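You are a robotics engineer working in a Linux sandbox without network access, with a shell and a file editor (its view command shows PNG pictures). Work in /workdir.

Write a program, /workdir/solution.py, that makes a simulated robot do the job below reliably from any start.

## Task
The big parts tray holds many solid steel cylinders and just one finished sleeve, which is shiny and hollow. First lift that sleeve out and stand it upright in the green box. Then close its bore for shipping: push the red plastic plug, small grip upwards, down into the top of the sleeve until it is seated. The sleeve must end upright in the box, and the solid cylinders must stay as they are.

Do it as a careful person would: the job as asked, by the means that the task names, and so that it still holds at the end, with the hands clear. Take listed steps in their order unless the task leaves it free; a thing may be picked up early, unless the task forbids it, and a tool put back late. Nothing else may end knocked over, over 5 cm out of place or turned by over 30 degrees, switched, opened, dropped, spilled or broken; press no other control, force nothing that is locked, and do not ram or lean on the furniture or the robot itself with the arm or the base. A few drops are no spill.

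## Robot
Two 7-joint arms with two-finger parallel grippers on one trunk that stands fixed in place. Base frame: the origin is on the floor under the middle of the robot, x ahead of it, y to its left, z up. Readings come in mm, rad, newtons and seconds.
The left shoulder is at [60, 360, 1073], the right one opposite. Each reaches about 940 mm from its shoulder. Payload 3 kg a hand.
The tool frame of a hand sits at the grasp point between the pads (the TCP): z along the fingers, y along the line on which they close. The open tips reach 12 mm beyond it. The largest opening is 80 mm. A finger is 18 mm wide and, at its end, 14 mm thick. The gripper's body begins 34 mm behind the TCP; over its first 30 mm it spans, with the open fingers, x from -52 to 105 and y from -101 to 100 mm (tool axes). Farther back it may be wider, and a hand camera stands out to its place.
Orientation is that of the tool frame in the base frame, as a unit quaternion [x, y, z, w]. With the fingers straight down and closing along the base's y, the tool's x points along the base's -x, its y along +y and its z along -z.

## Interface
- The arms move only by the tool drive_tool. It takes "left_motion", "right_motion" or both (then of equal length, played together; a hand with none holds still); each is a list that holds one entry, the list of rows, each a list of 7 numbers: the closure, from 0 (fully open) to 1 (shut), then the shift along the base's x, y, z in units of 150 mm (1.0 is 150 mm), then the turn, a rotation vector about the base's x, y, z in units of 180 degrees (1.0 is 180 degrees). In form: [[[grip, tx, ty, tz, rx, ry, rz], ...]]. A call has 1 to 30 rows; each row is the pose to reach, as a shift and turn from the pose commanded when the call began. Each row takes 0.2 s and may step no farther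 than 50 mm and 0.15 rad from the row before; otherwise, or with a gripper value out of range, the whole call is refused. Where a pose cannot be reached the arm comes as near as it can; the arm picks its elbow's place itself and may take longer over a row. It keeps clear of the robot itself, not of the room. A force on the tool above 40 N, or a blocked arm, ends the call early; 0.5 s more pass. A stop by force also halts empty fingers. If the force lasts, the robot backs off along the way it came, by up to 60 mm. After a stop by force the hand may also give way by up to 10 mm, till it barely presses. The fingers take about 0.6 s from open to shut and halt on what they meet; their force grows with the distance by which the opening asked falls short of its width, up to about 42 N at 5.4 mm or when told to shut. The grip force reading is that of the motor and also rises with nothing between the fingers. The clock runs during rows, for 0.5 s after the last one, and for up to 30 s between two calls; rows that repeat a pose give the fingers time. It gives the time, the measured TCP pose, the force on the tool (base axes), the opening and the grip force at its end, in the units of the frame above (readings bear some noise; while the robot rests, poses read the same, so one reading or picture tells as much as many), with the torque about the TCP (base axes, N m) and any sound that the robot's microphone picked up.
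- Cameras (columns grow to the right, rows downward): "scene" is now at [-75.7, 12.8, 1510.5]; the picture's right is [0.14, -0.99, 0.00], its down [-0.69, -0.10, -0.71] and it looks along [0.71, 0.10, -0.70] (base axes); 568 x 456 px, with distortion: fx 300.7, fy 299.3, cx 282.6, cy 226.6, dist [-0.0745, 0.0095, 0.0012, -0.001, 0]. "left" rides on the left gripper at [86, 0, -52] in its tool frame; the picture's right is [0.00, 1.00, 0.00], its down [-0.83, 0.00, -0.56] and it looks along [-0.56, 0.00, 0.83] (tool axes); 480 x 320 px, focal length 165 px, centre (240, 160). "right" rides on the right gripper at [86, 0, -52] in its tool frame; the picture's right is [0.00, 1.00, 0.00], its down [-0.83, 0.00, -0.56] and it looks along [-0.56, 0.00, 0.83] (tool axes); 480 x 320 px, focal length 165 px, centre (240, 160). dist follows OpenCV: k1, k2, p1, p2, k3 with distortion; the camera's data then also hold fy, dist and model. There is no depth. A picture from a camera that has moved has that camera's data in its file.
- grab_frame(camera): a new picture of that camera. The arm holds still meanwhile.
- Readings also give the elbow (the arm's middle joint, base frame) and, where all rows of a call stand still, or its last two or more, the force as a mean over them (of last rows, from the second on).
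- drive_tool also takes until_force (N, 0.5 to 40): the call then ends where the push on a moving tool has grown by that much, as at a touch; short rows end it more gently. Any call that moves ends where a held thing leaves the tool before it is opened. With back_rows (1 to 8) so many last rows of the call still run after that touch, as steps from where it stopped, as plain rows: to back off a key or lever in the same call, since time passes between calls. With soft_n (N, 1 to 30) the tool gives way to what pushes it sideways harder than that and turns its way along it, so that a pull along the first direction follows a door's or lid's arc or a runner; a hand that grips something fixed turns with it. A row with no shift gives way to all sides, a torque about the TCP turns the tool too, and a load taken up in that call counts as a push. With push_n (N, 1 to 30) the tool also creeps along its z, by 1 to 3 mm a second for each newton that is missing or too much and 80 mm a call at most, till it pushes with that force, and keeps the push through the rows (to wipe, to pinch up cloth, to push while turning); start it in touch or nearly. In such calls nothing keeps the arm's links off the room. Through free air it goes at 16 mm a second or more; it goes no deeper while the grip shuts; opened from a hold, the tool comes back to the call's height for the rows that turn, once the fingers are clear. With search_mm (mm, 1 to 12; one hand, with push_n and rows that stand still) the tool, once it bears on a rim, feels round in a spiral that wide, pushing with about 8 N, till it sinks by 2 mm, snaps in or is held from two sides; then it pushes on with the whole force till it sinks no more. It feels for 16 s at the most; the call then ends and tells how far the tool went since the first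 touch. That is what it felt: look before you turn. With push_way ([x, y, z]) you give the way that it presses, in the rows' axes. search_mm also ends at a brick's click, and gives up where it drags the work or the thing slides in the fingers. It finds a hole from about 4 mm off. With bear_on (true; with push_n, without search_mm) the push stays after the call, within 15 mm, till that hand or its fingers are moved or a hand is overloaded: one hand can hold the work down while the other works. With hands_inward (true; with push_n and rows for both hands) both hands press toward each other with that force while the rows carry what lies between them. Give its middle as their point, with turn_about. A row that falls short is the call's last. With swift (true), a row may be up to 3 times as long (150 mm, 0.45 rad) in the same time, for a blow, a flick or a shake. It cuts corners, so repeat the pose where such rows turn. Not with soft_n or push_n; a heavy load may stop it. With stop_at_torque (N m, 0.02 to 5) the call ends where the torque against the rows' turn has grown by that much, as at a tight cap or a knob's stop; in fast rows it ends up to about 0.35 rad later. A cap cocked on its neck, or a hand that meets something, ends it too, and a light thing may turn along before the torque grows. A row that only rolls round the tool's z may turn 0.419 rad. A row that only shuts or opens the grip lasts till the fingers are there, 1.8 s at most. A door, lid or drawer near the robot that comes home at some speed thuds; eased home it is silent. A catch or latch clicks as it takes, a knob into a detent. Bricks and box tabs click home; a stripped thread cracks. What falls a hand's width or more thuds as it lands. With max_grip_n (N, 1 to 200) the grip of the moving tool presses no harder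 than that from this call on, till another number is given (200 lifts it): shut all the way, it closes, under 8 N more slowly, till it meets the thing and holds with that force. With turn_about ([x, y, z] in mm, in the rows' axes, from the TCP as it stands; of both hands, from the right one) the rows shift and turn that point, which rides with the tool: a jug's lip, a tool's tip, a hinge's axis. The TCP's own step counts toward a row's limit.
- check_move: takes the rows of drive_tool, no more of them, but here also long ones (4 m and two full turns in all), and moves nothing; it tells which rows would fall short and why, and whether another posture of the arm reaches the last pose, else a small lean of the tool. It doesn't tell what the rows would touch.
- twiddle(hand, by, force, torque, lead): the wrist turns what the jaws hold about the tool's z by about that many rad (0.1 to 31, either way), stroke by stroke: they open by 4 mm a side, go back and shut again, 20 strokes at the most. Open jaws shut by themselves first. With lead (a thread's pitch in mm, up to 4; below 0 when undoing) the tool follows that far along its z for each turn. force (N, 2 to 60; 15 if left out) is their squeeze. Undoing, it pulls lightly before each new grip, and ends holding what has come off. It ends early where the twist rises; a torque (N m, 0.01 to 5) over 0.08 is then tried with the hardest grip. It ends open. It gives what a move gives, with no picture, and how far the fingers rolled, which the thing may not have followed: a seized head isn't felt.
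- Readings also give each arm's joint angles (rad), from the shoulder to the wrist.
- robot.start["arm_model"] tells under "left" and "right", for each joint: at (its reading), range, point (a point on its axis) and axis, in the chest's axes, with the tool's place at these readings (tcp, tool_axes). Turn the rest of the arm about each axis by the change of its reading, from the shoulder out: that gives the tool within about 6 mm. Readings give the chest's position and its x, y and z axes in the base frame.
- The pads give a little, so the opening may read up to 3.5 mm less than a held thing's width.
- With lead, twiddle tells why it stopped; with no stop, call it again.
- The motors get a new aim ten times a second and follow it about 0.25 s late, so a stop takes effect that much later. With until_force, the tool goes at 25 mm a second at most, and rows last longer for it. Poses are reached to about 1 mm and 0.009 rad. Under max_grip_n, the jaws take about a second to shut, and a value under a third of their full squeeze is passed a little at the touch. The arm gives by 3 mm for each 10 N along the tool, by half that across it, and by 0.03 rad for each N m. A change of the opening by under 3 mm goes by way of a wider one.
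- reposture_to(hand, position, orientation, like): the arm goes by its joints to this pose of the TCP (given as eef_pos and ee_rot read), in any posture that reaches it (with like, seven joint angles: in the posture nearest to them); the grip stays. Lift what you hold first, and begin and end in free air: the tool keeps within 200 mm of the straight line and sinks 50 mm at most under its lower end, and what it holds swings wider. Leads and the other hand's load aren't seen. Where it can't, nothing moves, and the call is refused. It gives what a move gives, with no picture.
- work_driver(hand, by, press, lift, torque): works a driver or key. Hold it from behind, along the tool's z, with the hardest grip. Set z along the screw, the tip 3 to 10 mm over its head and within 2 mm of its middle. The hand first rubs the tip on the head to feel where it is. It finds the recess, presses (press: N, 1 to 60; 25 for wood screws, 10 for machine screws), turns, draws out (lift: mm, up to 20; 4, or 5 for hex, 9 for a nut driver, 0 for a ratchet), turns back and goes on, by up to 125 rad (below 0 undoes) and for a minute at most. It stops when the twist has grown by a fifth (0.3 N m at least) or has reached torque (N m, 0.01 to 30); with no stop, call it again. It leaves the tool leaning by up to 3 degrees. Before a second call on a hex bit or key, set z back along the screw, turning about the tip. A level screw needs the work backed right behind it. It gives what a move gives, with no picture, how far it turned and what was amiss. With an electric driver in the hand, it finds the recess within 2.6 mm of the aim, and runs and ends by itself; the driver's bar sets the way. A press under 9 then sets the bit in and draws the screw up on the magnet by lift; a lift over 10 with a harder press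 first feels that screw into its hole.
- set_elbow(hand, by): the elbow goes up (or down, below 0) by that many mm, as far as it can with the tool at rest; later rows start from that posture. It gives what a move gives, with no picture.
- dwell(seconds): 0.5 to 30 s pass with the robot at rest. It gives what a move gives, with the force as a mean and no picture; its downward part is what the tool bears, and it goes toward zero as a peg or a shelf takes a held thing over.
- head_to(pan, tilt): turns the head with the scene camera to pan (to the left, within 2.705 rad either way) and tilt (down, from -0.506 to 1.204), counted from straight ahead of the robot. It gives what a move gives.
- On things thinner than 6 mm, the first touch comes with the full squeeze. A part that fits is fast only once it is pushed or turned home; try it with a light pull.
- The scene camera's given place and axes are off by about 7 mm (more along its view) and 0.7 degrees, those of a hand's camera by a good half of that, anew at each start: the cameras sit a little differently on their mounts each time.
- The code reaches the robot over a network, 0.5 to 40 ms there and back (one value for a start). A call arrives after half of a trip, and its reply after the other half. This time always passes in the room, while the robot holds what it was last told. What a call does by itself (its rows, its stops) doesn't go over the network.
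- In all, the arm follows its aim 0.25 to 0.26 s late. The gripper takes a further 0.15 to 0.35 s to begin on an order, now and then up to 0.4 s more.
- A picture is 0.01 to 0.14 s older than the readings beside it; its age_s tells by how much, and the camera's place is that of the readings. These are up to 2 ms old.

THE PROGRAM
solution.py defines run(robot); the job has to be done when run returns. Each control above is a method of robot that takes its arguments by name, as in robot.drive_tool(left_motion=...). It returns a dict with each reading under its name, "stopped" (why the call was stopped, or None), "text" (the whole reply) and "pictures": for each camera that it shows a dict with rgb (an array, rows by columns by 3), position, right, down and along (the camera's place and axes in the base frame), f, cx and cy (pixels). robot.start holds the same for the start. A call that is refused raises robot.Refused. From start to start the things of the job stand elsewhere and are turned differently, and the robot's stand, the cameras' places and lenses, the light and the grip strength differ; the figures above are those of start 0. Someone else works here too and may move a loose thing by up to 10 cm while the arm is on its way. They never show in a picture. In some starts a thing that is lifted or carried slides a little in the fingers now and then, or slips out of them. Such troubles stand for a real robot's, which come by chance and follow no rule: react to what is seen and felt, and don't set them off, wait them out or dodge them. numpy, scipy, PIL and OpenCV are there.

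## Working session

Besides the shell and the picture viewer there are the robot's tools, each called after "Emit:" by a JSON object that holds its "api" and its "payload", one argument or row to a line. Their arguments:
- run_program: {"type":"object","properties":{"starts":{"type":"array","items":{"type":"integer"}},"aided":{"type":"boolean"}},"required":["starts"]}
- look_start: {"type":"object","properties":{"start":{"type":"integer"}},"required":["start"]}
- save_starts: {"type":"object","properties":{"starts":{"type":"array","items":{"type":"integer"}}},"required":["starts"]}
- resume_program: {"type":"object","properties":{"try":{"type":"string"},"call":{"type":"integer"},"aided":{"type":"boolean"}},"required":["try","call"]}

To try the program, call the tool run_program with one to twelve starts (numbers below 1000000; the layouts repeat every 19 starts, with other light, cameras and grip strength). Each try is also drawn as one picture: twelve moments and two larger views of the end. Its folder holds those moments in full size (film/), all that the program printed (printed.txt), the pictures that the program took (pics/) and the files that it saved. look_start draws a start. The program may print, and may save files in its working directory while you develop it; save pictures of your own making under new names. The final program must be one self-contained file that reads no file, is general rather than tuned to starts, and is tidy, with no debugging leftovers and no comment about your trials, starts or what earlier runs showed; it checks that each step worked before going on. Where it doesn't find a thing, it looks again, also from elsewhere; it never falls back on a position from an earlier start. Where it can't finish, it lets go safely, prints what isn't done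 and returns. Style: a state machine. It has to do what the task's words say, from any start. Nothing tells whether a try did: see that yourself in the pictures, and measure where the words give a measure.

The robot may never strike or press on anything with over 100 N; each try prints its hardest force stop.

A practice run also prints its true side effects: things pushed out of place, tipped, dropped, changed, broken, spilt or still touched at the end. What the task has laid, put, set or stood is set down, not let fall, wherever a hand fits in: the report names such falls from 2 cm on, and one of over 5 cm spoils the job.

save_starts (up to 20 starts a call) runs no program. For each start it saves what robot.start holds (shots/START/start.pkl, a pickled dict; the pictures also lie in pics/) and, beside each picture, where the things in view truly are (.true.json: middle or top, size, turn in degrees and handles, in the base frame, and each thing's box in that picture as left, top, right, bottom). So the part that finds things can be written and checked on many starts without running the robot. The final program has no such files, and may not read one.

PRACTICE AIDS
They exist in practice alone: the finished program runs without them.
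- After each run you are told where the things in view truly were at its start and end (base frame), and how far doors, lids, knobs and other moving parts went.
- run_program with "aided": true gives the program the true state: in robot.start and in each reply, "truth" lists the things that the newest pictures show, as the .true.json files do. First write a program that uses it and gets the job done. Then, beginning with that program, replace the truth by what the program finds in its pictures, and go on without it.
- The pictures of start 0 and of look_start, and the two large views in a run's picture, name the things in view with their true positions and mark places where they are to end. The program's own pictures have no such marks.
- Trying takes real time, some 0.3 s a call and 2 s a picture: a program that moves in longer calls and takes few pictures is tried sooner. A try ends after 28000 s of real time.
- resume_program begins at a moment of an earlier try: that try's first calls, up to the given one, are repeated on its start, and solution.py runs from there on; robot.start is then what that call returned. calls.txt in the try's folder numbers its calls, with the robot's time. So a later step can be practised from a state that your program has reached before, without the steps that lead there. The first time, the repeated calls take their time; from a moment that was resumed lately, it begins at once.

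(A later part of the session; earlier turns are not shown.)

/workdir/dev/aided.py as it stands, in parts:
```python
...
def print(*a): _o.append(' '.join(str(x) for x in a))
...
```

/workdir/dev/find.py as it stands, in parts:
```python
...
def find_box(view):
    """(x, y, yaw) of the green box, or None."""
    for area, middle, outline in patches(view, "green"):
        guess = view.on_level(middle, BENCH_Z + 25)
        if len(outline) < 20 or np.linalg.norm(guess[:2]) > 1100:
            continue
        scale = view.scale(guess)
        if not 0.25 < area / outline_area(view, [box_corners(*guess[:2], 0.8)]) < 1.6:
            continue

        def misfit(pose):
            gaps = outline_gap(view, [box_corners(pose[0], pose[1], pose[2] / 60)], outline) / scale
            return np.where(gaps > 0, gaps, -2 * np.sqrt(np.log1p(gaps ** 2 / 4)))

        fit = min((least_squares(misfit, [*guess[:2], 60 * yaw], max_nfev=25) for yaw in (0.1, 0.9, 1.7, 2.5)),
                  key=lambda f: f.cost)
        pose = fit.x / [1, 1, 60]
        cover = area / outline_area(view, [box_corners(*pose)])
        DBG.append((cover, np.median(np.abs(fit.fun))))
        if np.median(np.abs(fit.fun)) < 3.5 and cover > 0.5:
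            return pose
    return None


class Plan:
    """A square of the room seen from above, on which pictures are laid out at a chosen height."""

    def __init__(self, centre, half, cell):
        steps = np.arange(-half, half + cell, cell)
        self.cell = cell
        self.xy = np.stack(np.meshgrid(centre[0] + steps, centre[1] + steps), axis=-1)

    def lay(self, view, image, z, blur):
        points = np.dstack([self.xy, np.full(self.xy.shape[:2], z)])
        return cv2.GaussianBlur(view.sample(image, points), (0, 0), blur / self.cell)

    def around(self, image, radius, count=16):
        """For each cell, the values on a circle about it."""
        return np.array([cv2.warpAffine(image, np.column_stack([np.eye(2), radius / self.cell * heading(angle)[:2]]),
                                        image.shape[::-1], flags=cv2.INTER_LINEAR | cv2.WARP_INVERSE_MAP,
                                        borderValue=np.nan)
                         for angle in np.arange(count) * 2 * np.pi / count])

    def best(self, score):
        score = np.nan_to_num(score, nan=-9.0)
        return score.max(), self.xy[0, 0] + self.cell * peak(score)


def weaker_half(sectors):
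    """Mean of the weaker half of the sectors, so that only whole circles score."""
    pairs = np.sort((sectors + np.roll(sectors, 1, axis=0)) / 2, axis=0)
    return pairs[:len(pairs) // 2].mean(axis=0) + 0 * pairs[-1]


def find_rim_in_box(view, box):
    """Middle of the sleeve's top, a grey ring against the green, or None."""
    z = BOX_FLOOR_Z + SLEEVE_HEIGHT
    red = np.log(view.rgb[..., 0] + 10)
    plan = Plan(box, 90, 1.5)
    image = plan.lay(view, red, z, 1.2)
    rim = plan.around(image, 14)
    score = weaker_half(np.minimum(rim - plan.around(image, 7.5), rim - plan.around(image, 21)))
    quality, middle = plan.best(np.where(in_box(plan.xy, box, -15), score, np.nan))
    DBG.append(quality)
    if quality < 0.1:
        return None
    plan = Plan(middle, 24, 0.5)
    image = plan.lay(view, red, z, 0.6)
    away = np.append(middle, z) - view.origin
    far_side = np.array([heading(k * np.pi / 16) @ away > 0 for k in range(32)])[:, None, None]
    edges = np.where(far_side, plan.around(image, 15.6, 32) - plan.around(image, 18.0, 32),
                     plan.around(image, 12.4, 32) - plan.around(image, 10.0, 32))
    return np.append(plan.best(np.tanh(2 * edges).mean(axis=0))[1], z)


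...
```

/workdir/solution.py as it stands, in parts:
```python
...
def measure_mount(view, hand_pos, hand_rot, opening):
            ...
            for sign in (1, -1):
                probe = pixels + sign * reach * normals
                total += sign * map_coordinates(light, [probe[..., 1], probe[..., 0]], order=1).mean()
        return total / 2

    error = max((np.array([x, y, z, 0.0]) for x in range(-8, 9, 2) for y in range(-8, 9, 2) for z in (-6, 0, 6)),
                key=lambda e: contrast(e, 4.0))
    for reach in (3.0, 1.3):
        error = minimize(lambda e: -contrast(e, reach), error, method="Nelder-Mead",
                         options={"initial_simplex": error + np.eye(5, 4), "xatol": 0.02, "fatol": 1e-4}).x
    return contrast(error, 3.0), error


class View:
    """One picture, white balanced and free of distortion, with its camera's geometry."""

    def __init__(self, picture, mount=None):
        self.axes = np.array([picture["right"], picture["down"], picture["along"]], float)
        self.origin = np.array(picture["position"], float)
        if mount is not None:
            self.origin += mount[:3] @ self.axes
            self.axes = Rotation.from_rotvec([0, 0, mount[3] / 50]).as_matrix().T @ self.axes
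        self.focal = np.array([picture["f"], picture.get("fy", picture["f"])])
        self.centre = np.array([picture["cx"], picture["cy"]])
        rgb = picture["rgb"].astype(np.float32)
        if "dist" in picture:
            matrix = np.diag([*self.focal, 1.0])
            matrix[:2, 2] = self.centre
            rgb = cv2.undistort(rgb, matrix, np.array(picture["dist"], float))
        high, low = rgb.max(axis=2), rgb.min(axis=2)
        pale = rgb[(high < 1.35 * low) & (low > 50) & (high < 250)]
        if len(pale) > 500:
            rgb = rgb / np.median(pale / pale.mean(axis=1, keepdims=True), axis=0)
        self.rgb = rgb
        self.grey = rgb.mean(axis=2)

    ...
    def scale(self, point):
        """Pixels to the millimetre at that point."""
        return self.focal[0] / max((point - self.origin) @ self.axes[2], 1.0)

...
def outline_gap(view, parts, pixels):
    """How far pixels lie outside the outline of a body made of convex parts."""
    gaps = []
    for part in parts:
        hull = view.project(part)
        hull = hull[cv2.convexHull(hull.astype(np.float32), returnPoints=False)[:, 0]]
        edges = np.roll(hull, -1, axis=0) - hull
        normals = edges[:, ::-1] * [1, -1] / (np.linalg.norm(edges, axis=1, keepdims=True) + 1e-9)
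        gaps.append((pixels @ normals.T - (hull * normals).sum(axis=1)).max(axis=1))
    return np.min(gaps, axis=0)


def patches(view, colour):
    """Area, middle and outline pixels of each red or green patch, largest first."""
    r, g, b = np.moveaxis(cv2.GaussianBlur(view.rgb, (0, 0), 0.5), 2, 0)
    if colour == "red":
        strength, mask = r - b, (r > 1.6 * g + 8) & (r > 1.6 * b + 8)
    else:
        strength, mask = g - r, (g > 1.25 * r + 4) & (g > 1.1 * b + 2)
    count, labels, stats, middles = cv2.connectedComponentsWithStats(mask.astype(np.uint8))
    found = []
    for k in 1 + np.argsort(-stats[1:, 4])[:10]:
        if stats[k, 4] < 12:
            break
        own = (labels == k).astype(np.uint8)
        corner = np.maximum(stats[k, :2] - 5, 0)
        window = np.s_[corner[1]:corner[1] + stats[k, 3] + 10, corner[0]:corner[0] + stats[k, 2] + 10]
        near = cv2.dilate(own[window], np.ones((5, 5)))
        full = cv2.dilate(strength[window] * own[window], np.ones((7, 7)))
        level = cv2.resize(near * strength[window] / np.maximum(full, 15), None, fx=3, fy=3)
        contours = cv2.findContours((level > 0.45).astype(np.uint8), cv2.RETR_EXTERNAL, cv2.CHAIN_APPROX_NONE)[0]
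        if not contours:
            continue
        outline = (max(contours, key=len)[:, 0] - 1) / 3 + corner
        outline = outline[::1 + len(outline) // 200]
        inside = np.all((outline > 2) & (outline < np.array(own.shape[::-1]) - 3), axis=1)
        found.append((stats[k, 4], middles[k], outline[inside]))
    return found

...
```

View /tmp/a.png

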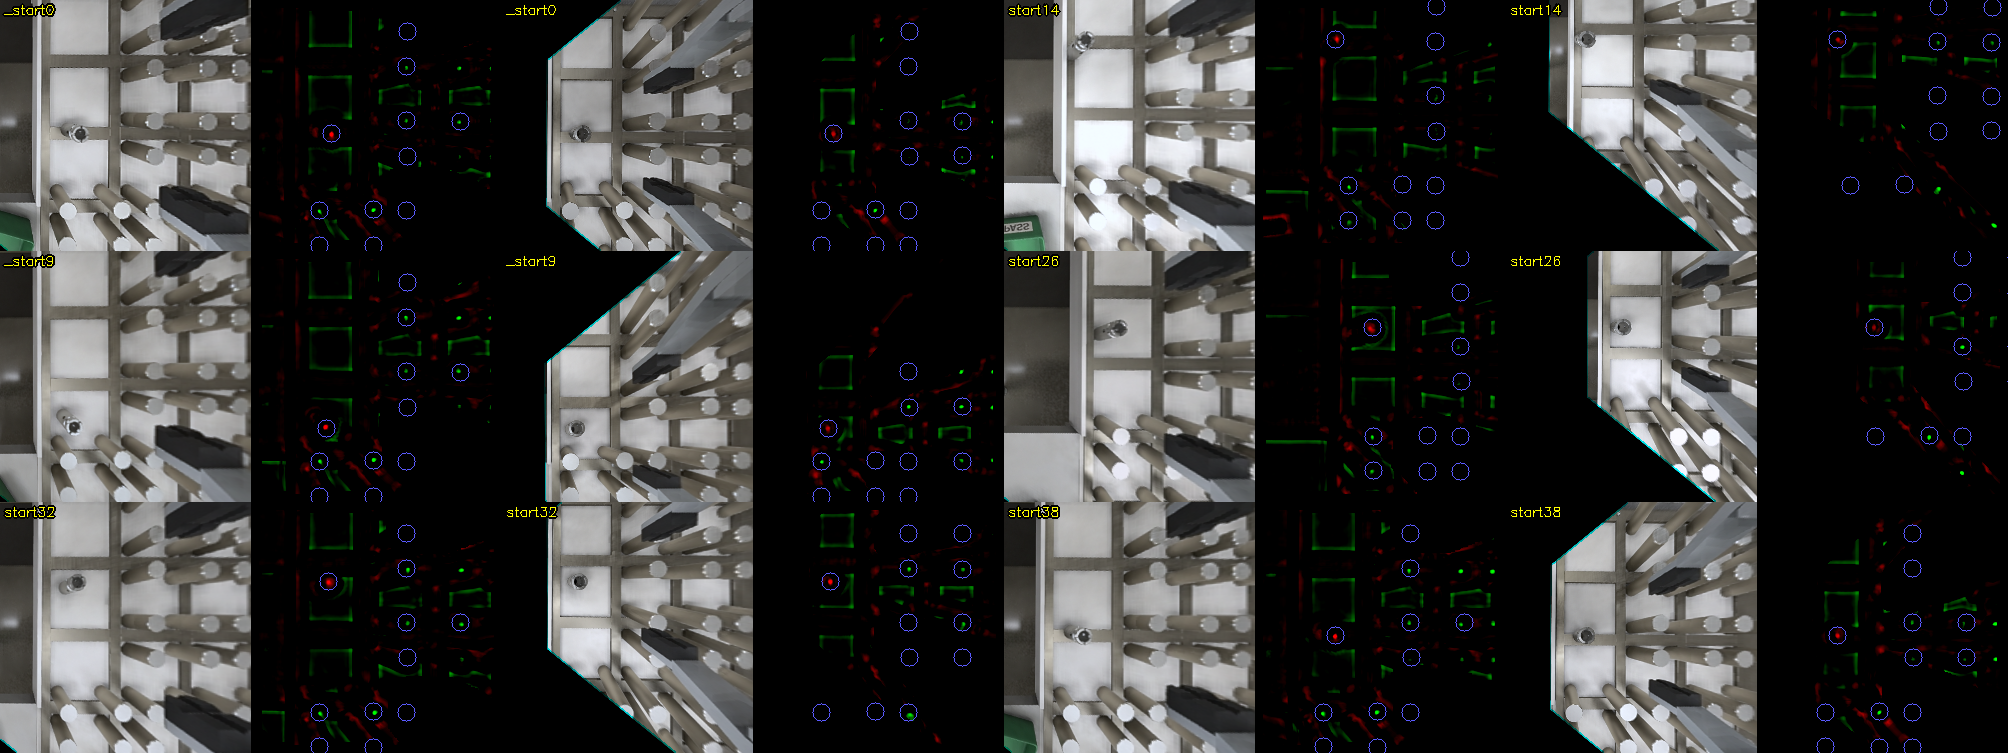

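```bash
mkdir -p /workdir/src && cd /workdir/src && cat > a_head.py <<'E'
"""Stand the finished sleeve in the green box and close its bore with the red plug.

Lengths are in mm and angles in rad, in the robot's base frame. The file has three parts: finding things in
pictures, moving an arm, and the state machine that does the job.
"""
from collections import Counter, namedtuple

import cv2
import numpy as np
from scipy.ndimage import map_coordinates
from scipy.optimize import least_squares, minimize
from scipy.spatial.transform import Rotation

UP = np.array([0.0, 0.0, 1.0])
FINGERS_DOWN = Rotation.from_quat([0, 1, 0, 0])

BENCH_Z = 735.0
TOPS_Z = BENCH_Z + 60
BOX_SIZE = np.array([150.0, 110.0, 55.0])
BOX_FLOOR_Z = BENCH_Z + 4
SLEEVE_HEIGHT, SLEEVE_WIDTH = 58.0, 34.0
PLUG_HEIGHT, PLUG_SHAFT, PLUG_FLANGE = 36.0, 18.0, 19.7
GRIP_WIDTH, FLANGE_WIDTH = 11.0, 30.0
# Shaft, flange and grip, each from one (height, radius) to another.
PLUG_PARTS = (((0.0, 8.6), (18.0, 9.5)), ((18.0, 14.7), (21.4, 14.7)), ((20.0, 5.85), (36.0, 5.85)))
PLUG_TILTS = (0.0, 1.25, 2.13)
PAD = np.array([[x, y, z] for x in (-9.0, 9.0) for y in (0.0, 8.6) for z in (-5.6, 9.3)])

CARRY_Z = BENCH_Z + 130
LOOKOUT_Z = BENCH_Z + 245
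PARK = {"left": (480, 480, 1030), "right": (480, -400, 1030)}
LOOKOUTS = ((700, -400), (700, -170), (700, 60), (700, 290), (460, 290), (460, 60), (790, -280))

# The middle of a thing's lower end, and the direction from there to its upper end.
Pose = namedtuple("Pose", "foot axis")


def unit(v):
    return np.asarray(v, float) / np.linalg.norm(v)


def heading(angle):
    return np.array([np.cos(angle), np.sin(angle), 0.0])


def apart(a, b):
    """Level distance between places."""
    return np.linalg.norm(np.asarray(a)[..., :2] - np.asarray(b)[..., :2], axis=-1)


def circle(axis, count=24):
    u = unit(np.cross(axis, [0.3, 0.8, 0.52]))
    angles = np.linspace(0, 2 * np.pi, count, endpoint=False)[:, None]
    return np.cos(angles) * u + np.sin(angles) * np.cross(axis, u)


E
cat > b_vis.py <<'E'
# ---------------------------------------------------------------------------------------------------- pictures

class View:
    """One picture, white balanced and free of distortion, with its camera's geometry."""

    def __init__(self, picture):
        self.axes = np.array([picture["right"], picture["down"], picture["along"]], float)
        self.origin = np.array(picture["position"], float)
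        self.focal = np.array([picture["f"], picture.get("fy", picture["f"])])
        self.centre = np.array([picture["cx"], picture["cy"]])
        rgb = picture["rgb"].astype(np.float32)
        if "dist" in picture:
            matrix = np.diag([*self.focal, 1.0])
            matrix[:2, 2] = self.centre
            rgb = cv2.undistort(rgb, matrix, np.array(picture["dist"], float))
        high, low = rgb.max(axis=2), rgb.min(axis=2)
        pale = rgb[(high < 1.35 * low) & (low > 50) & (high < 250)]
        if len(pale) > 500:
            rgb = rgb / np.median(pale / pale.mean(axis=1, keepdims=True), axis=0)
        self.rgb = rgb
        self.log_rgb = np.log(rgb + 10)

    def project(self, points):
        local = (np.asarray(points) - self.origin) @ self.axes.T
        return self.centre + self.focal * local[..., :2] / np.maximum(local[..., 2:], 1.0)

    def on_level(self, pixel, z):
        ray = np.append((pixel - self.centre) / self.focal, 1.0) @ self.axes
        return self.origin + ray * (z - self.origin[2]) / min(ray[2], -1e-6)

    def scale(self, point):
        """Pixels to the millimetre at that point."""
        return self.focal[0] / max((point - self.origin) @ self.axes[2], 1.0)

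    def sample(self, image, points):
        """The image's values at a grid of points in the room; not a number outside the picture."""
        pixels = self.project(points).astype(np.float32)
        return cv2.remap(image, pixels[..., 0], pixels[..., 1], cv2.INTER_LINEAR, borderValue=[np.nan] * 4)

    def remount(self, error):
        """Correct the camera's place by a shift along its axes and a roll (in 1/50 rad)."""
        self.origin = self.origin + error[:3] @ self.axes
        self.axes = Rotation.from_rotvec([0, 0, error[3] / 50]).as_matrix().T @ self.axes

    def hide_hand(self, hand_pos, hand_rot, opening):
        mask = np.zeros(self.rgb.shape[:2], np.uint8)
        for side in (-1, 1):
            finger = [[x, side * (opening / 2 + y), z] for x in (-11, 11)
                      for y, z in ((-1, 12), (15, 12), (-1, -8), (8, -36), (36, -36))]
            cv2.fillConvexPoly(mask, cv2.convexHull(np.int32(self.project(hand_pos + hand_rot.apply(finger)))), 1)
        mask[-28:] = 1
        self.log_rgb[mask > 0] = np.nan


def measure_mount(view, hand_pos, hand_rot, opening):
    """Quality and value of a hand camera's error on its mount, from the outline of the two black pads."""
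    grey = cv2.GaussianBlur(view.rgb.mean(axis=2), (0, 0), 0.6) + 5
    steps = np.linspace(0.1, 0.9, 7)[:, None, None]
    probes = []
    for side in (-1, 1):
        pad = (hand_pos + hand_rot.apply((PAD + [0, opening / 2, 0]) * [1, side, 1]) - view.origin) @ view.axes.T
        flat = pad[:, :2] / pad[:, 2:]
        col, row = np.int32(view.centre + view.focal * flat.mean(axis=0))
        black = cv2.blur(grey, (13, 19))[row - 16:row + 17, col - 18:col + 19].min()
        corners = pad[cv2.convexHull(flat.astype(np.float32), returnPoints=False)[:, 0]]
        ends = np.roll(corners, -1, axis=0)
        edges = ends[:, :2] / ends[:, 2:] - corners[:, :2] / corners[:, 2:]
        normals = edges[:, ::-1] * [1, -1] / np.linalg.norm(edges, axis=1, keepdims=True)
        probes.append((np.clip(grey / black - 1.1, 0, 1), corners + steps * (ends - corners), normals))

    def contrast(error, reach):
        total = 0.0
        for light, points, normals in probes:
            local = (points - error[:3]) @ Rotation.from_rotvec([0, 0, error[3] / 50]).as_matrix()
            pixels = view.centre + view.focal * local[..., :2] / local[..., 2:]
            for sign in (1, -1):
                probe = pixels + sign * reach * normals
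                total += sign * map_coordinates(light, [probe[..., 1], probe[..., 0]], order=1).mean()
        return total / 2

    error = max((np.array([x, y, z, 0.0]) for x in range(-8, 9, 2) for y in range(-8, 9, 2) for z in (-6, 0, 6)),
                key=lambda e: contrast(e, 4.0))
    for reach in (3.0, 1.3):
        error = minimize(lambda e: -contrast(e, reach), error, method="Nelder-Mead",
                         options={"initial_simplex": error + np.eye(5, 4), "xatol": 0.02, "fatol": 1e-4}).x
    return contrast(error, 3.0), error


def patches(view, colour):
    """Area, middle and outline pixels of each red or green patch, largest first."""
    r, g, b = np.moveaxis(cv2.GaussianBlur(view.rgb, (0, 0), 0.5), 2, 0)
    if colour == "red":
        strength, mask = r - b, (r > 1.6 * g + 8) & (r > 1.6 * b + 8)
    else:
        strength, mask = g - r, (g > 1.25 * r + 4) & (g > 1.1 * b + 2)
    _, labels, stats, middles = cv2.connectedComponentsWithStats(mask.astype(np.uint8))
    found = []
    for k in 1 + np.argsort(-stats[1:, 4])[:10]:
        if stats[k, 4] < 12:
            break
        corner = np.maximum(stats[k, :2] - 5, 0)
        window = np.s_[corner[1]:corner[1] + stats[k, 3] + 10, corner[0]:corner[0] + stats[k, 2] + 10]
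        own = (labels[window] == k).astype(np.uint8)
        near = cv2.dilate(own, np.ones((5, 5)))
        full = cv2.dilate(strength[window] * own, np.ones((7, 7)))
        level = cv2.resize(near * strength[window] / np.maximum(full, 15), None, fx=3, fy=3)
        contours = cv2.findContours((level > 0.45).astype(np.uint8), cv2.RETR_EXTERNAL, cv2.CHAIN_APPROX_NONE)[0]
        if contours:
            outline = (max(contours, key=len)[:, 0] - 1) / 3 + corner
            outline = outline[::1 + len(outline) // 200]
            inside = np.all((outline > 2) & (outline < np.array(mask.shape[::-1]) - 3), axis=1)
            found.append((stats[k, 4], middles[k], outline[inside]))
    return found


def outline_gap(view, parts, pixels):
    """How far pixels lie outside the outline of a body made of convex parts."""
    gaps = []
    for part in parts:
        hull = view.project(part)
        hull = hull[cv2.convexHull(hull.astype(np.float32), returnPoints=False)[:, 0]]
        edges = np.roll(hull, -1, axis=0) - hull
        normals = edges[:, ::-1] * [1, -1] / (np.linalg.norm(edges, axis=1, keepdims=True) + 1e-9)
        gaps.append((pixels @ normals.T - (hull * normals).sum(axis=1)).max(axis=1))
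    return np.min(gaps, axis=0)


def outline_area(view, parts):
    """Pixels of the picture that a body made of convex parts covers."""
    canvas = np.zeros(2 * np.array(view.rgb.shape[:2]), np.uint8)
    for part in parts:
        cv2.fillConvexPoly(canvas, cv2.convexHull(np.int32(2 * np.clip(view.project(part), -3000, 3000))), 1)
    return max(np.count_nonzero(canvas) / 4, 1.0)


def box_corners(x, y, yaw):
    corners = [[sx * (BOX_SIZE[0] / 2 - a), sy * (BOX_SIZE[1] / 2 - b), z] for sx in (-1, 1) for sy in (-1, 1)
               for a, b in ((0, 4), (4, 0)) for z in (0, BOX_SIZE[2])]
    return Rotation.from_rotvec(UP * yaw).apply(corners) + [x, y, BENCH_Z]


def outside_box(points, box):
    """How far points lie outside the box's walls, seen from above; below zero within them."""
    local = (np.asarray(points)[..., :2] - box[:2]) @ Rotation.from_rotvec(UP * box[2]).as_matrix()[:2, :2]
    return (np.abs(local) - BOX_SIZE[:2] / 2).max(axis=-1)


def find_box(view):
    """(x, y, yaw) of the green box, or None."""
    for area, middle, outline in patches(view, "green"):
        guess = view.on_level(middle, BENCH_Z + 25)
        if len(outline) < 20 or np.linalg.norm(guess[:2]) > 1100:
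            continue
        if not 0.25 < area / outline_area(view, [box_corners(*guess[:2], 0.8)]) < 1.6:
            continue

        def misfit(p):
            gaps = outline_gap(view, [box_corners(p[0], p[1], p[2] / 60)], outline) / view.scale(guess)
            return np.where(gaps > 0, gaps, -2 * np.sqrt(np.log1p(gaps ** 2 / 4)))

        fit = min((least_squares(misfit, [*guess[:2], 60 * yaw], max_nfev=25) for yaw in (0.1, 0.9, 1.7, 2.5)),
                  key=lambda f: f.cost)
        box = fit.x / [1, 1, 60]
        if np.median(np.abs(fit.fun)) < 3.5 and area > 0.55 * outline_area(view, [box_corners(*box)]):
            return box
    return None


def plug_parts(pose):
    rim = circle(pose.axis)
    return [np.vstack([pose.foot + height * pose.axis + radius * rim for height, radius in part])
            for part in PLUG_PARTS]


def resting_plug(x, y, yaw, tilt, floor):
    """The plug at rest on a floor, with its flange over (x, y)."""
    axis = np.sin(tilt) * heading(yaw) + np.cos(tilt) * UP
    lowest = min(height * axis[2] - radius * np.sin(tilt) for part in PLUG_PARTS for height, radius in part)
    return Pose(np.array([x - PLUG_FLANGE * axis[0], y - PLUG_FLANGE * axis[1], floor - lowest]), axis)


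def find_plugs(view, floor=BENCH_Z, tilts=PLUG_TILTS):
    """A pose for each red patch that has the plug's size and outline, best first."""
    found = []
    for area, middle, outline in patches(view, "red"):
        guess = view.on_level(middle, floor + PLUG_SHAFT)
        if len(outline) < 8 or np.linalg.norm(guess[:2]) > 1050:
            continue
        if not 0.35 < area / outline_area(view, plug_parts(Pose(guess - PLUG_SHAFT * UP, UP))) < 2.0:
            continue
        outline, fits = outline[::1 + len(outline) // 60], []
        for tilt in tilts:
            def pose(p):
                return resting_plug(p[0], p[1], p[2] / 15, tilt, floor)

            for yaw in np.arange(6 if tilt else 1) * 1.05:
                fit = least_squares(lambda p: outline_gap(view, plug_parts(pose(p)), outline), [*guess[:2], 15 * yaw],
                                    loss="soft_l1", max_nfev=12, ftol=1e-2)
                fits.append((np.abs(fit.fun).mean() + (0.1 if tilt else 0), pose(fit.x)))
        best = min(fits, key=lambda f: f[0])
        if best[0] < 0.5 + view.scale(guess):
            found.append(best)
    return [pose for _, pose in sorted(found, key=lambda f: f[0])]


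def find_held_plug(view, hand_pos, hand_rot, held):
    """The plug's pose in the tool's frame, now that it may have slid from `held`; or None."""
    def slid(shift):
        return Pose(held.foot + [0, shift[0], 0] - shift[1] * held.axis, held.axis)

    def parts(shift):
        return [hand_pos + hand_rot.apply(part) for part in plug_parts(slid(shift))]

    expected = view.project(hand_pos + hand_rot.apply(held.foot + 15 * held.axis))
    near = [outline for _, middle, outline in patches(view, "red") if np.linalg.norm(middle - expected) < 35]
    if not near:
        return None
    outline = near[0][near[0][:, 1] < view.project(hand_pos + hand_rot.apply([9, 0, 14]))[1]]
    if len(outline) < 15:
        return None
    fit = least_squares(lambda shift: outline_gap(view, parts(shift), outline), np.zeros(2), loss="soft_l1")
    return slid(fit.x) if np.abs(fit.fun).mean() < 2.0 else None


class Plan:
    """Part of the room seen from above, on which pictures are laid out at a chosen height."""

    def __init__(self, centre, half, cell):
        steps = [c + np.arange(-h, h + cell, cell) for c, h in zip(centre, np.broadcast_to(half, 2))]
        self.cell = cell
        self.xy = np.stack(np.meshgrid(*steps), axis=-1)

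    def lay(self, view, image, z, blur):
        points = np.dstack([self.xy, np.full(self.xy.shape[:2], z)])
        return cv2.GaussianBlur(view.sample(image, points), (0, 0), blur / self.cell)

    def shifted(self, image, offset):
        """For each cell, the value at that offset from it."""
        return cv2.warpAffine(image, np.column_stack([np.eye(2), offset[:2] / self.cell]), image.shape[1::-1],
                              flags=cv2.INTER_LINEAR | cv2.WARP_INVERSE_MAP, borderValue=[np.nan] * 4)

    def around(self, image, radius, count=16):
        """For each cell, the values on a circle about it."""
        return np.array([self.shifted(image, radius * heading(2 * np.pi * k / count)) for k in range(count)])

    def facing(self, view, count=16):
        """For each cell, how squarely each direction of `around` points at the camera."""
        toward = view.origin[:2] - self.xy
        bearing = np.arctan2(toward[..., 1], toward[..., 0]).astype(np.float32)
        return np.array([np.cos(bearing - 2 * np.pi * k / count) for k in range(count)])

    def at(self, image, points):
        cells = (np.asarray(points)[..., :2] - self.xy[0, 0]) / self.cell
        return map_coordinates(image, [cells[..., 1], cells[..., 0]], order=1, mode="nearest")

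    def best(self, score):
        """The highest score and its place, to a fraction of a cell."""
        score = np.pad(np.nan_to_num(score, nan=-9.0), 1, constant_values=-9.0)
        row, col = np.unravel_index(np.argmax(score[1:-1, 1:-1]), self.xy.shape[:2])
        fractions = [np.clip((c - a) / (2 * max(2 * b - a - c, 1e-9)), -0.5, 0.5)
                     for a, b, c in (score[row + 1, col:col + 3], score[row:row + 3, col + 1])]
        return score[row + 1, col + 1], self.xy[row, col] + self.cell * np.array(fractions)


def weaker_half(sectors):
    """Mean of the weaker half of the sectors, so that only whole circles score."""
    pairs = np.sort((sectors + np.roll(sectors, 1, axis=0)) / 2, axis=0)
    return np.where(np.isnan(pairs[-1]), np.nan, pairs[:len(pairs) // 2].mean(axis=0))


def bore_score(view, plan):
    """High where a bright rim surrounds a dark bore at the height of the standing parts."""
    image = plan.lay(view, view.log_rgb[..., 0], TOPS_Z, 1.3)
    return weaker_half((plan.around(image, 13.5) + plan.around(image, 15.5)) / 2 - plan.around(image, 7.5))


def blank_score(view, plan):
    """High where an even, bright disc tops a darker side at the height of the standing parts."""
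    image = plan.lay(view, view.log_rgb[..., 2], TOPS_Z, 1.3)
    inner, edge, outer = (plan.around(image, radius) for radius in (7, 13.5, 21))
    near = plan.facing(view) > 0.2
    step = (np.tanh(4 * (edge - outer)) * near).sum(axis=0) / near.sum(axis=0)
    return step - 4 * np.concatenate([inner, edge]).std(axis=0)


def find_bore(view, near, within):
    """Middle of the standing sleeve's top within that distance of a place, or None."""
    plan = Plan(near, within + 22, 1.5)
    quality, middle = plan.best(np.where(apart(plan.xy, near) < within, bore_score(view, plan), np.nan))
    note("bore", quality, middle)
    return np.append(middle, TOPS_Z) if quality > 0.15 else None


def find_rim_in_box(view, box):
    """Middle of the sleeve's top, a grey ring against the green, or None."""
    z = BOX_FLOOR_Z + SLEEVE_HEIGHT
    plan = Plan(box, 100, 1.5)
    image = plan.lay(view, view.log_rgb[..., 0], z, 1.2)
    rim = plan.around(image, 14)
    score = weaker_half(np.minimum(rim - plan.around(image, 7.5), rim - plan.around(image, 21)))
    quality, middle = plan.best(np.where(outside_box(plan.xy, box) < -12, score, np.nan))
    note("rim", quality, middle)
    if quality < 0.15:
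        return None
    plan = Plan(middle, 24, 0.5)
    image = plan.lay(view, view.log_rgb[..., 0], z, 0.6)
    bore, inner, outer, beyond = (plan.around(image, radius, 32) for radius in (10.0, 12.4, 15.6, 18.0))
    far_side = np.array([heading(k * np.pi / 16)[:2] @ (middle - view.origin[:2]) > 0 for k in range(32)])
    edges = np.where(far_side[:, None, None], outer - beyond, inner - bore)
    return np.append(plan.best(np.tanh(2 * edges).mean(axis=0))[1], z)


def pooled(maps):
    """Mean score of the views that show a cell; a view on its own counts for less."""
    count = np.sum(~np.isnan(maps), axis=0)
    return np.nansum(maps, axis=0) / (count + 0.7)


class Bench:
    """What the hand cameras have shown of the bench: where it bears, and where solid cylinders stand."""

    def __init__(self):
        self.plan = Plan((660, 0), (400, 680), 2.5)
        self.discs, self.shades = [], []
        self.blanks = np.empty((0, 2))

    def add(self, view):
        shade = self.plan.lay(view, view.log_rgb.mean(axis=2), BENCH_Z, 3.0)
        self.shades.append(shade - np.nanpercentile(shade, 80))
        self.discs.append(blank_score(view, self.plan))
        score = pooled(self.discs)
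        peaks = (score > 0.25) & (score == cv2.dilate(score, np.ones((21, 21))))
        self.blanks = self.plan.xy[peaks]

    def void(self):
        """From 0 to 1: how much of each cell's surroundings is the dark drop beside the bench, or unseen."""
        brightest = np.nan_to_num(self.shades, nan=-9.0).max(axis=0)
        return cv2.blur((brightest < -0.65).astype(np.float32), (25, 25))


E
cat > c_arm.py <<'E'
# -------------------------------------------------------------------------------------------------------- arms

def tool_rotation(yaw, lean):
    """Fingers down, then leaned toward the heading `yaw`; the camera is on the side away from that heading."""
    return Rotation.from_euler("ZY", [yaw, -lean]) * FINGERS_DOWN


def hand_points(opening):
    """Points on the fingers, body, camera and wrist, in the tool's frame."""
    fingers = [[x, side * (opening / 2 + y), z] for side in (-1, 1) for x in (-9, 9)
               for y, z in ((0, 12), (14, 12), (15, 0), (19, -10), (26, -20), (33, -30))]
    body = [[x, y, -34 - 0.5 * max(abs(x) - 35, 0)] for x in range(-50, 51, 20) for y in range(-100, 101, 20)]
    camera = [[x, y, -40] for x in (70, 85, 100) for y in (-20, 0, 20)]
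    wrist = [[-55 + abs(y) / 4, y, z] for y in range(-100, 101, 20) for z in range(-60, -261, -20)]
    return np.array(fingers + body + camera + wrist)


class Arm:
    """One arm, moved in straight lines to poses given as a place and the angles (yaw, lean)."""

    def __init__(self, robot, side):
        self.robot, self.side, self.reading = robot, side, robot.start
        self.shoulder = np.add(robot.start["chest position"], robot.start["arm_model"][side]["point"][0])
        across = self.rot.apply([0, 1, 0])
        self.angles = np.array([np.arctan2(-across[0], across[1]), 0.0])
        self.width = 80.0
        self.mounts = []

    @property
    def pos(self):
        return np.array(self.reading[self.side + "_eef_pos"])

    @property
    def rot(self):
        return Rotation.from_quat(self.reading[self.side + "_ee_rot"])

    @property
    def opening(self):
        return self.reading[self.side + "_opening"]

    def holds(self, width):
        return self.width == 0 and width - 5 < self.opening < width + 3

    def bearing(self, point):
        return np.arctan2(point[1] - self.shoulder[1], point[0] - self.shoulder[0])

    def reaches(self, pos, angles):
        """Whether the wrist stays within the length of the arm."""
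        fingers = tool_rotation(*angles).apply(UP)
        wrist = pos - 207 * fingers - self.shoulder
        along = wrist @ fingers
        return np.hypot(along, np.linalg.norm(wrist - along * fingers) - 88) < 700

    def rows(self, poses):
        return [[1 - self.width / 80, *(pos - self.pos) / 150, *(rot * self.rot.inv()).as_rotvec() / np.pi]
                for pos, rot in poses]

    def drive(self, rows, **options):
        self.reading = self.robot.drive_tool(**{self.side + "_motion": [rows]}, **options)
        return not self.reading["stopped"]

    def move(self, pos=None, angles=None, step=35.0, **options):
        """Returns False if something stopped the move."""
        pos = self.pos if pos is None else np.asarray(pos, float)
        angles = self.angles if angles is None else np.asarray(angles, float)
        for _ in range(8):
            slack = (self.rot * tool_rotation(*self.angles).inv()).as_rotvec()
            turn = np.abs(angles - self.angles).sum() + np.linalg.norm(slack)
            count = int(1 + max(np.linalg.norm(pos - self.pos) / step, turn / 0.12))
            shares = np.arange(1, min(count, 22) + 1) / count
            way = [self.angles + (angles - self.angles) * k for k in shares]
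            poses = [(self.pos + (pos - self.pos) * k, Rotation.from_rotvec(slack * (1 - k)) * tool_rotation(*a))
                     for k, a in zip(shares, way)]
            if not self.drive(self.rows(poses + poses[-1:]), **options):
                self.angles = min([self.angles] + way, key=lambda a: (tool_rotation(*a) * self.rot.inv()).magnitude())
                return False
            self.angles = way[-1]
            if shares[-1] == 1:
                return True
        return False

    def place(self, pos, angles=None, within=1.0, **options):
        """Move, and take out what is left of the error. Returns False if the pose was not reached."""
        for _ in range(4):
            if not self.move(pos, angles, **options):
                return False
            if np.linalg.norm(self.pos - pos) < within:
                break
        return np.linalg.norm(self.pos - pos) < within + 3

    def rise(self, z, **options):
        return self.pos[2] > z - 5 or self.move([*self.pos[:2], z], **options)

    def lower(self, pos, force):
        """Go gently to that place. Returns True if the hand met something on the way."""
        return not self.move(pos, step=3.0, until_force=force)

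    def press(self, force, **options):
        return self.drive([[1 - self.width / 80, 0, 0, 0, 0, 0, 0]] * 7, push_n=force, push_way=[0, 0, -1], **options)

    def set_fingers(self, width):
        self.width = width
        self.drive([[1 - width / 80, 0, 0, 0, 0, 0, 0]] * 5)

    def look(self, picture=None):
        view = View(picture or self.robot.grab_frame(camera=self.side)["pictures"][self.side])
        if self.width > 0 and len(self.mounts) < 7:
            quality, error = measure_mount(view, self.pos, self.rot, self.opening)
            if quality > 0.5:
                self.mounts.append(error)
        if self.mounts:
            view.remount(np.median(self.mounts, axis=0))
        view.hide_hand(self.pos, self.rot, self.opening)
        return view

    def look_at(self, point, offset, lean=None):
        """Bring the point to that offset in the tool's frame and take a picture."""
        options = [(yaw, tilt) for tilt in (np.arange(0, 0.5, 0.08) if lean is None else [lean])
                   for yaw in (0.0, self.bearing(point))]
        poses = [(point - tool_rotation(*angles).apply(offset), angles) for angles in options]
        self.move(*next((pose for pose in poses if self.reaches(*pose)), poses[-1]), step=25.0)
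        return self.look()

    def park(self):
        if apart(self.pos, PARK[self.side]) > 20:
            self.rise(CARRY_Z + 40)
            self.width = 80.0
            self.move(PARK[self.side], (0, 0))


E
cat > d_job.py <<'E'
# ----------------------------------------------------------------------------------------------------- the job

class Job:
    """The state machine: each state is a method that returns the next state."""

    VISITS = 8

    def __init__(self, robot):
        self.robot = robot
        self.arms = [Arm(robot, side) for side in ("right", "left")]
        self.arm = self.arms[0]
        self.bench = Bench()
        self.box = self.sleeve = self.plug = None
        self.held = self.picked_from = None
        self.ruled_out = []
        self.lost_at = None
        self.sleeve_placed = self.plug_seated = False

    def run(self):
        state, visits = self.start, Counter()
        while state:
            visits[state.__name__] += 1
            note("STATE", state.__name__)
            if visits[state.__name__] > self.VISITS and state != self.finish:
                print("Stopping: the step", state.__name__, "keeps failing.")
                state = self.finish
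            try:
                state = state()
            except self.robot.Refused as refusal:
                print("Stopping: a move was refused:", refusal)
                state = None if state == self.finish else self.finish

    # Helpers

    def use_arm(self, *places):
        """Take the arm that is nearest to all of the places, and park the other."""
        self.arm = min(self.arms, key=lambda arm: max(apart(arm.shoulder, place) for place in places))
        for arm in self.arms:
            if arm is not self.arm:
                arm.park()
        return self.arm

    def overview(self):
        return View(self.robot.grab_frame(camera="scene")["pictures"]["scene"])

    def lookout_views(self, near=None):
        """Pictures of the bench from one place after another, beginning about `near`."""
        spots = [] if near is None else [(near[0] + dx, near[1] + dy) for dx, dy in ((-20, -70), (-20, 70), (70, 0))]
        for spot in spots + list(LOOKOUTS):
            arm = self.use_arm(spot if near is None or spot in LOOKOUTS else near)
            arm.rise(CARRY_Z)
            arm.width = 80.0
            view = arm.look_at(np.append(spot, BENCH_Z), (0, 0, LOOKOUT_Z - BENCH_Z))
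            self.bench.add(view)
            yield view

    def floor_at(self, place):
        return BOX_FLOOR_Z if outside_box(place, self.box) < 0 else BENCH_Z

    def clearance(self, points, *others):
        """Least distance from the points to the solid cylinders, the box's walls and the other things."""
        posts = [(*blank, 18.0, TOPS_Z + 2) for blank in self.bench.blanks]
        posts += [(*(thing.foot + 20 * thing.axis)[:2], 22.0, BENCH_Z + height) for thing, height in others if thing]
        gaps = [np.maximum(apart(points, post) - post[2], points[:, 2] - post[3]).min() for post in posts]
        walls = np.maximum(np.abs(outside_box(points, self.box) + 1.5) - 1.5, points[:, 2] - BENCH_Z - BOX_SIZE[2])
        return min(gaps + [walls.min()])

    def plan_grasp(self, pos, opening, *others):
        """Angles with which the hand clears its neighbours there and also reaches the box; or None."""
        arm, goal = self.arm, np.append(self.box[:2], pos[2])
        options = []
        for lean in np.arange(0, 0.4, 0.07):
            for yaw in np.linspace(-1.5, 1.5, 13):
                if arm.reaches(pos, (yaw, lean)) and arm.reaches(goal, (arm.bearing(goal), lean)):
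                    room = self.clearance(pos + tool_rotation(yaw, lean).apply(hand_points(opening)), *others)
                    options.append((min(room, 12) - 2 * abs(yaw) - 25 * lean, (yaw, lean)))
        return max(options)[1] if options else None

    def carry(self, goal, width, angles=None):
        """Take the held thing there by a way that has the bench under it. Returns False if it was lost."""
        arm, void = self.arm, self.bench.void()

        def risk(via):
            total = 0.0
            for a, b in ((arm.pos[:2], via), (via, goal[:2])):
                way = np.linspace(a, b, 30)
                over_blanks = (apart(way[:, None], self.bench.blanks) < 45).any(axis=1)
                total += apart(a, b) * np.mean(1 + 12 * self.bench.plan.at(void, way) + 3 * over_blanks)
            return total

        middle = (arm.pos[:2] + goal[:2]) / 2
        vias = [via for via in Plan(middle, 200, 25).xy.reshape(-1, 2)
                if arm.reaches(np.append(via, goal[2]), (arm.bearing(via), arm.angles[1]))]
        via = min(vias + [middle], key=risk)
        if risk(via) < 0.9 * risk(middle):
            arm.move(np.append(via, goal[2]), (arm.bearing(via) if arm.angles[1] else 0, arm.angles[1]), step=25.0)
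        if arm.holds(width):
            arm.move(goal, angles, step=25.0)
        return arm.holds(width)

    def let_go(self, width):
        self.arm.set_fingers(width)
        self.picked_from = None
        self.arm.rise(CARRY_Z, step=20.0)

    def put_back(self):
        """Set the held thing down where it was taken from."""
        arm, (pos, angles) = self.arm, self.picked_from
        arm.rise(CARRY_Z, step=15.0)
        arm.place([*pos[:2], CARRY_Z], angles, within=2.0, step=25.0)
        arm.lower(pos - 6 * UP, 3)
        self.let_go(min(arm.opening + 18, 80.0))

    def lost(self, search):
        """The thing has left the fingers: remember where, and look for it."""
        self.lost_at = self.arm.pos
        self.let_go(50.0)
        return search

    # States

    def start(self):
        for arm in self.arms:
            self.bench.add(arm.look(self.robot.start["pictures"][arm.side]))
        self.arms[1].park()
        return self.search_box

    def search_box(self):
        for view in chain([self.overview()], self.lookout_views()):
            box = find_box(view)
            if box is not None:
                self.box = box
                return self.search_sleeve
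        print("The green box was not found.")
        return self.finish

    def search_sleeve(self):
        self.sleeve_placed = False
        plan, bores = self.bench.plan, []
        for view in self.lookout_views(self.lost_at):
            bores.append(bore_score(view, plan))
            score = pooled(bores)
            for place in self.ruled_out:
                score[apart(plan.xy, place) < 20] = 0
            quality, middle = plan.best(score)
            note("survey", len(bores), quality, middle)
            if len(bores) > 1 and quality > 0.16:
                self.sleeve = Pose(np.append(middle, TOPS_Z - SLEEVE_HEIGHT), UP)
                return self.approach_sleeve
        print("The sleeve was not found.")
        return self.finish

    def approach_sleeve(self):
        """Look from close above, until two looks agree on where the sleeve stands."""
        top = self.sleeve.foot + SLEEVE_HEIGHT * UP
        arm = self.use_arm(top, self.box)
        arm.width = 56.0
        for _ in range(3):
            view = arm.look_at(top, (45, 0, 85))
            seen = find_bore(view, top, 12)
            if seen is not None:
                self.sleeve = Pose(seen - SLEEVE_HEIGHT * UP, UP)
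                return self.grasp_sleeve
            self.ruled_out.append(top)
            top = find_bore(view, top, 115)
            if top is None:
                break
        self.lost_at = self.sleeve.foot
        return self.search_sleeve

    def grasp_sleeve(self):
        arm, top = self.arm, self.sleeve.foot + SLEEVE_HEIGHT * UP
        pos = top - 16 * UP
        angles = self.plan_grasp(pos, arm.width)
        if angles is None:
            print("The sleeve is out of reach.")
            return self.finish
        arm.place(top + 25 * UP, angles, within=2.0, step=20.0)
        if find_bore(arm.look(), top, 9) is None:
            arm.rise(CARRY_Z)
            return self.approach_sleeve
        if arm.lower(pos, 5) and arm.pos[2] > pos[2] + 8:
            arm.rise(CARRY_Z)
            return self.approach_sleeve
        arm.set_fingers(0.0)
        if not arm.holds(SLEEVE_WIDTH):
            self.let_go(56.0)
            return self.approach_sleeve
        self.picked_from, self.ruled_out = (arm.pos, arm.angles), []
        arm.rise(CARRY_Z, step=15.0)
        return self.carry_sleeve if arm.holds(SLEEVE_WIDTH) else self.lost(self.search_sleeve)

    def carry_sleeve(self):
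        arm = self.arm
        lean = arm.angles[1]
        goal = np.append(self.box[:2], CARRY_Z)
        yaw = 0.0 if arm.reaches(np.append(self.box[:2], TOPS_Z - 16), (0, lean)) else arm.bearing(goal)
        if not self.carry(goal, SLEEVE_WIDTH, (yaw, lean)):
            return self.lost(self.search_sleeve)
        box = find_box(arm.look())
        if box is None:
            box = find_box(self.overview())
        if box is None:
            self.put_back()
            return self.search_box
        self.box = box
        return self.set_sleeve_down if apart(box, goal) < 35 else self.carry_sleeve

    def set_sleeve_down(self):
        arm, middle = self.arm, self.box[:2]
        arm.place(np.append(middle, CARRY_Z - 15), within=2.0, step=15.0)
        if not arm.holds(SLEEVE_WIDTH):
            return self.lost(self.search_sleeve)
        box = find_box(arm.look())
        if box is None or apart(box, middle) > 8:
            self.box = self.box if box is None else box
            arm.rise(CARRY_Z)
            return self.carry_sleeve
        self.box = box
        touched = arm.lower(np.append(middle, TOPS_Z - 24), 5)
        if not arm.holds(SLEEVE_WIDTH):
            return self.lost(self.search_sleeve)
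        if not touched or arm.pos[2] > TOPS_Z + 15:
            arm.rise(CARRY_Z, step=15.0)
            return self.carry_sleeve
        self.sleeve = Pose(np.append(middle, BOX_FLOOR_Z), UP)
        self.let_go(50.0)
        return self.check_sleeve

    def check_sleeve(self):
        for offset in ((20, 0, 80), (45, 0, 110)):
            if self.see_rim(self.arm.look_at(self.sleeve.foot + SLEEVE_HEIGHT * UP, offset)):
                self.sleeve_placed, self.lost_at = True, None
                return self.search_plug
        return self.lost(self.search_sleeve)

    def see_rim(self, view):
        box = find_box(view)
        self.box = self.box if box is None else box
        rim = find_rim_in_box(view, self.box)
        if rim is not None:
            self.sleeve = Pose(rim - SLEEVE_HEIGHT * UP, UP)
        return rim is not None

    def search_plug(self):
        for arm in self.arms:
            arm.park()
        for view in chain([self.overview()], self.lookout_views(self.lost_at)):
            for plug in find_plugs(view):
                if all(apart(plug.foot, place) > 35 for place in self.ruled_out):
                    self.plug = plug
                    return self.approach_plug
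        print("The plug was not found.")
        return self.finish

    def see_plug(self, view, within):
        """Update the plug's pose if the picture shows it near the place where it was."""
        plugs = [plug for plug in find_plugs(view, self.floor_at(self.plug.foot))
                 if apart(plug.foot, self.plug.foot) < within]
        if plugs:
            self.plug = plugs[0]
        note("plug", plugs)
        return bool(plugs)

    def approach_plug(self):
        """Look from close above, until the plug is where the hand has gone to."""
        arm = self.use_arm(self.plug.foot, self.box)
        arm.width = 40.0
        for _ in range(3):
            aim = self.plug.foot
            if not self.see_plug(arm.look_at(np.append(aim[:2], BENCH_Z + PLUG_HEIGHT), (20, 0, 110)), 140):
                self.ruled_out.append(aim)
                return self.search_plug
            if apart(self.plug.foot, aim) < 35:
                break
        return self.grasp_plug if self.plug.axis[2] > 0.9 else self.finish

    def grasp_plug(self):
        arm, aim = self.arm, self.plug.foot
        angles = self.plan_grasp(aim + PLUG_HEIGHT * UP, arm.width, (self.sleeve, 62))
        if angles is None:
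            print("The plug is out of reach.")
            return self.finish
        height = PLUG_HEIGHT + 0.5 + 9 * np.sin(angles[1])
        arm.move(aim + (height + 35) * UP, angles, step=20.0)
        if not self.see_plug(arm.look(), 140) or apart(self.plug.foot, aim) > 5 or self.plug.axis[2] < 0.9:
            arm.rise(CARRY_Z)
            return self.approach_plug
        pos = self.plug.foot + height * UP
        if arm.lower(pos + 2 * UP, 4) or not arm.place(pos):
            arm.rise(CARRY_Z)
            return self.approach_plug
        arm.set_fingers(0.0)
        if not arm.holds(GRIP_WIDTH):
            self.let_go(40.0)
            return self.approach_plug
        self.held = Pose(arm.rot.inv().apply(self.plug.foot - arm.pos) * [1, 0, 1], arm.rot.inv().apply(UP))
        self.picked_from, self.ruled_out = (arm.pos, arm.angles), []
        arm.rise(CARRY_Z, step=15.0)
        return self.aim_plug if arm.holds(GRIP_WIDTH) else self.lost(self.search_plug)

    def aim_plug(self):
        """Measure the bore and the held plug in one picture."""
        arm = self.arm
        for offset in ((55, 0, 75), (30, 0, 110)):
            view = arm.look_at(self.sleeve.foot + SLEEVE_HEIGHT * UP, offset, arm.angles[1])
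            if not arm.holds(GRIP_WIDTH):
                return self.lost(self.search_plug)
            aim = self.sleeve.foot
            if self.see_rim(view):
                held = find_held_plug(view, arm.pos, arm.rot, self.held)
                note("held", self.held, held)
                if held is None:
                    self.put_back()
                    return self.approach_plug
                self.held = held
                return self.insert_plug if apart(self.sleeve.foot, aim) < 10 else self.aim_plug
        self.put_back()
        self.lost_at = self.sleeve.foot
        return self.search_box

    def insert_plug(self):
        arm, top = self.arm, self.sleeve.foot + SLEEVE_HEIGHT * UP

        def depth():
            return top[2] - (arm.pos + arm.rot.apply(self.held.foot))[2]

        mouth = top - tool_rotation(*arm.angles).apply(self.held.foot)
        arm.move(mouth + 25 * UP, step=20.0)
        if arm.holds(GRIP_WIDTH):
            arm.place(mouth + 6 * UP, within=0.7, step=10.0)
        touched = arm.holds(GRIP_WIDTH) and arm.lower(mouth - (PLUG_SHAFT + 8) * UP, 4)
        note("touch", touched, depth())
        if touched and arm.holds(GRIP_WIDTH) and depth() < 6:
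            arm.press(10, search_mm=5)
            note("searched", depth(), arm.reading["text"])
        if touched and arm.holds(GRIP_WIDTH) and depth() > 6:
            arm.press(12)
            note("pressed", depth())
        if not arm.holds(GRIP_WIDTH):
            return self.lost(self.search_plug)
        if touched and abs(depth() - PLUG_SHAFT) < 4:
            self.let_go(40.0)
            return self.check_plug
        arm.rise(CARRY_Z, step=10.0)
        return self.aim_plug

    def check_plug(self):
        """Seen at a slant, the plug lines up with the bore only if its flange rests on the sleeve."""
        top = self.sleeve.foot + SLEEVE_HEIGHT * UP
        view = self.arm.look_at(top, (-10, 0, 65))
        plugs = find_plugs(view, top[2] - PLUG_SHAFT, tilts=(0.0,))
        note("final", [p.foot - top for p in plugs])
        self.plug_seated = any(apart(plug.foot, top) < 4 for plug in plugs)
        return self.finish

    def finish(self):
        if self.picked_from:
            self.put_back()
        for arm in self.arms:
            arm.park()
        if not self.sleeve_placed:
            print("Not done: the sleeve does not stand in the green box.")
        if not self.plug_seated:
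            print("Not done: the plug is not seated in the sleeve.")


def run(robot):
    Job(robot).run()
E
sed -i 's/^from collections import Counter, namedtuple/from collections import Counter, namedtuple\nfrom itertools import chain/' a_head.py
cat > z_dev.py <<'E'


import pickle as _pk, traceback as _tb, time as _tm
_o=[];_log=[];_st=['start']
def note(*a):
    if a[0]=='STATE': _st[0]=a[1]
    with np.printoptions(precision=2,suppress=True): _o.append(' '.join(('%.2f'%x if isinstance(x,(float,np.floating)) else str(x)) for x in a))
class _Rec:
    def __init__(s,r):
        s.r=r;s.start=r.start;s.Refused=r.Refused;s.last=r.start
        _log.append(dict(tag='start',r=r.start,pictures=r.start.get('pictures',{}),truth=r.start.get('truth',[])))
    def __getattr__(s,n): return getattr(s.r,n)
    def drive_tool(s,**k):
        r=s.r.drive_tool(**k);s.last=r;h='left' if 'left_motion' in k else 'right'
        e=Rotation.from_quat(r[h+'_ee_rot'])*FINGERS_DOWN.inv()
        note('   %.1f'%r['clock'],h[0],r[h+'_eef_pos'],np.round(e.as_euler('ZYX',degrees=True)).tolist(),'F',r[h+'_wrist_force'],'op',r[h+'_opening'],{a:b for a,b in k.items() if 'motion' not in a} or '',r['stopped'] or '')
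        return r
    def grab_frame(s,camera):
        r=s.r.grab_frame(camera=camera)
        _log.append(dict(tag=_st[0],cam=camera,r={k:v for k,v in s.last.items() if k not in('pictures','truth')},pictures=r['pictures'],truth=r.get('truth',[])))
        note('   pic',len(_log)-1,camera,[(t['name'][-4:],t['centre'],t['tilt']) for t in r.get('truth',[]) if t['name'] in('turned sleeve','bore plug','parts box')])
        return r
_run=run
def run(robot):
    try: _run(_Rec(robot))
    except Exception: print(_tb.format_exc())
    finally:
        _pk.dump(_log,open('log.pkl','wb'));open('out.txt','w').write('\n'.join(_o)+'\n')
E
cat > build.sh <<'E'
#!/bin/bash
cd /workdir/src
if [ "$1" = final ]; then cat a_head.py b_vis.py c_arm.py d_job.py | grep -v '^ *note(' > ../solution.py
else cat a_head.py b_vis.py c_arm.py d_job.py $@ z_dev.py > ../solution.py; fi
cat a_head.py b_vis.py c_arm.py d_job.py z_dev.py > ../dev/sol.py
python -m py_compile ../solution.py
E
chmod +x build.sh; ./build.sh
```

```text
(no output)
```

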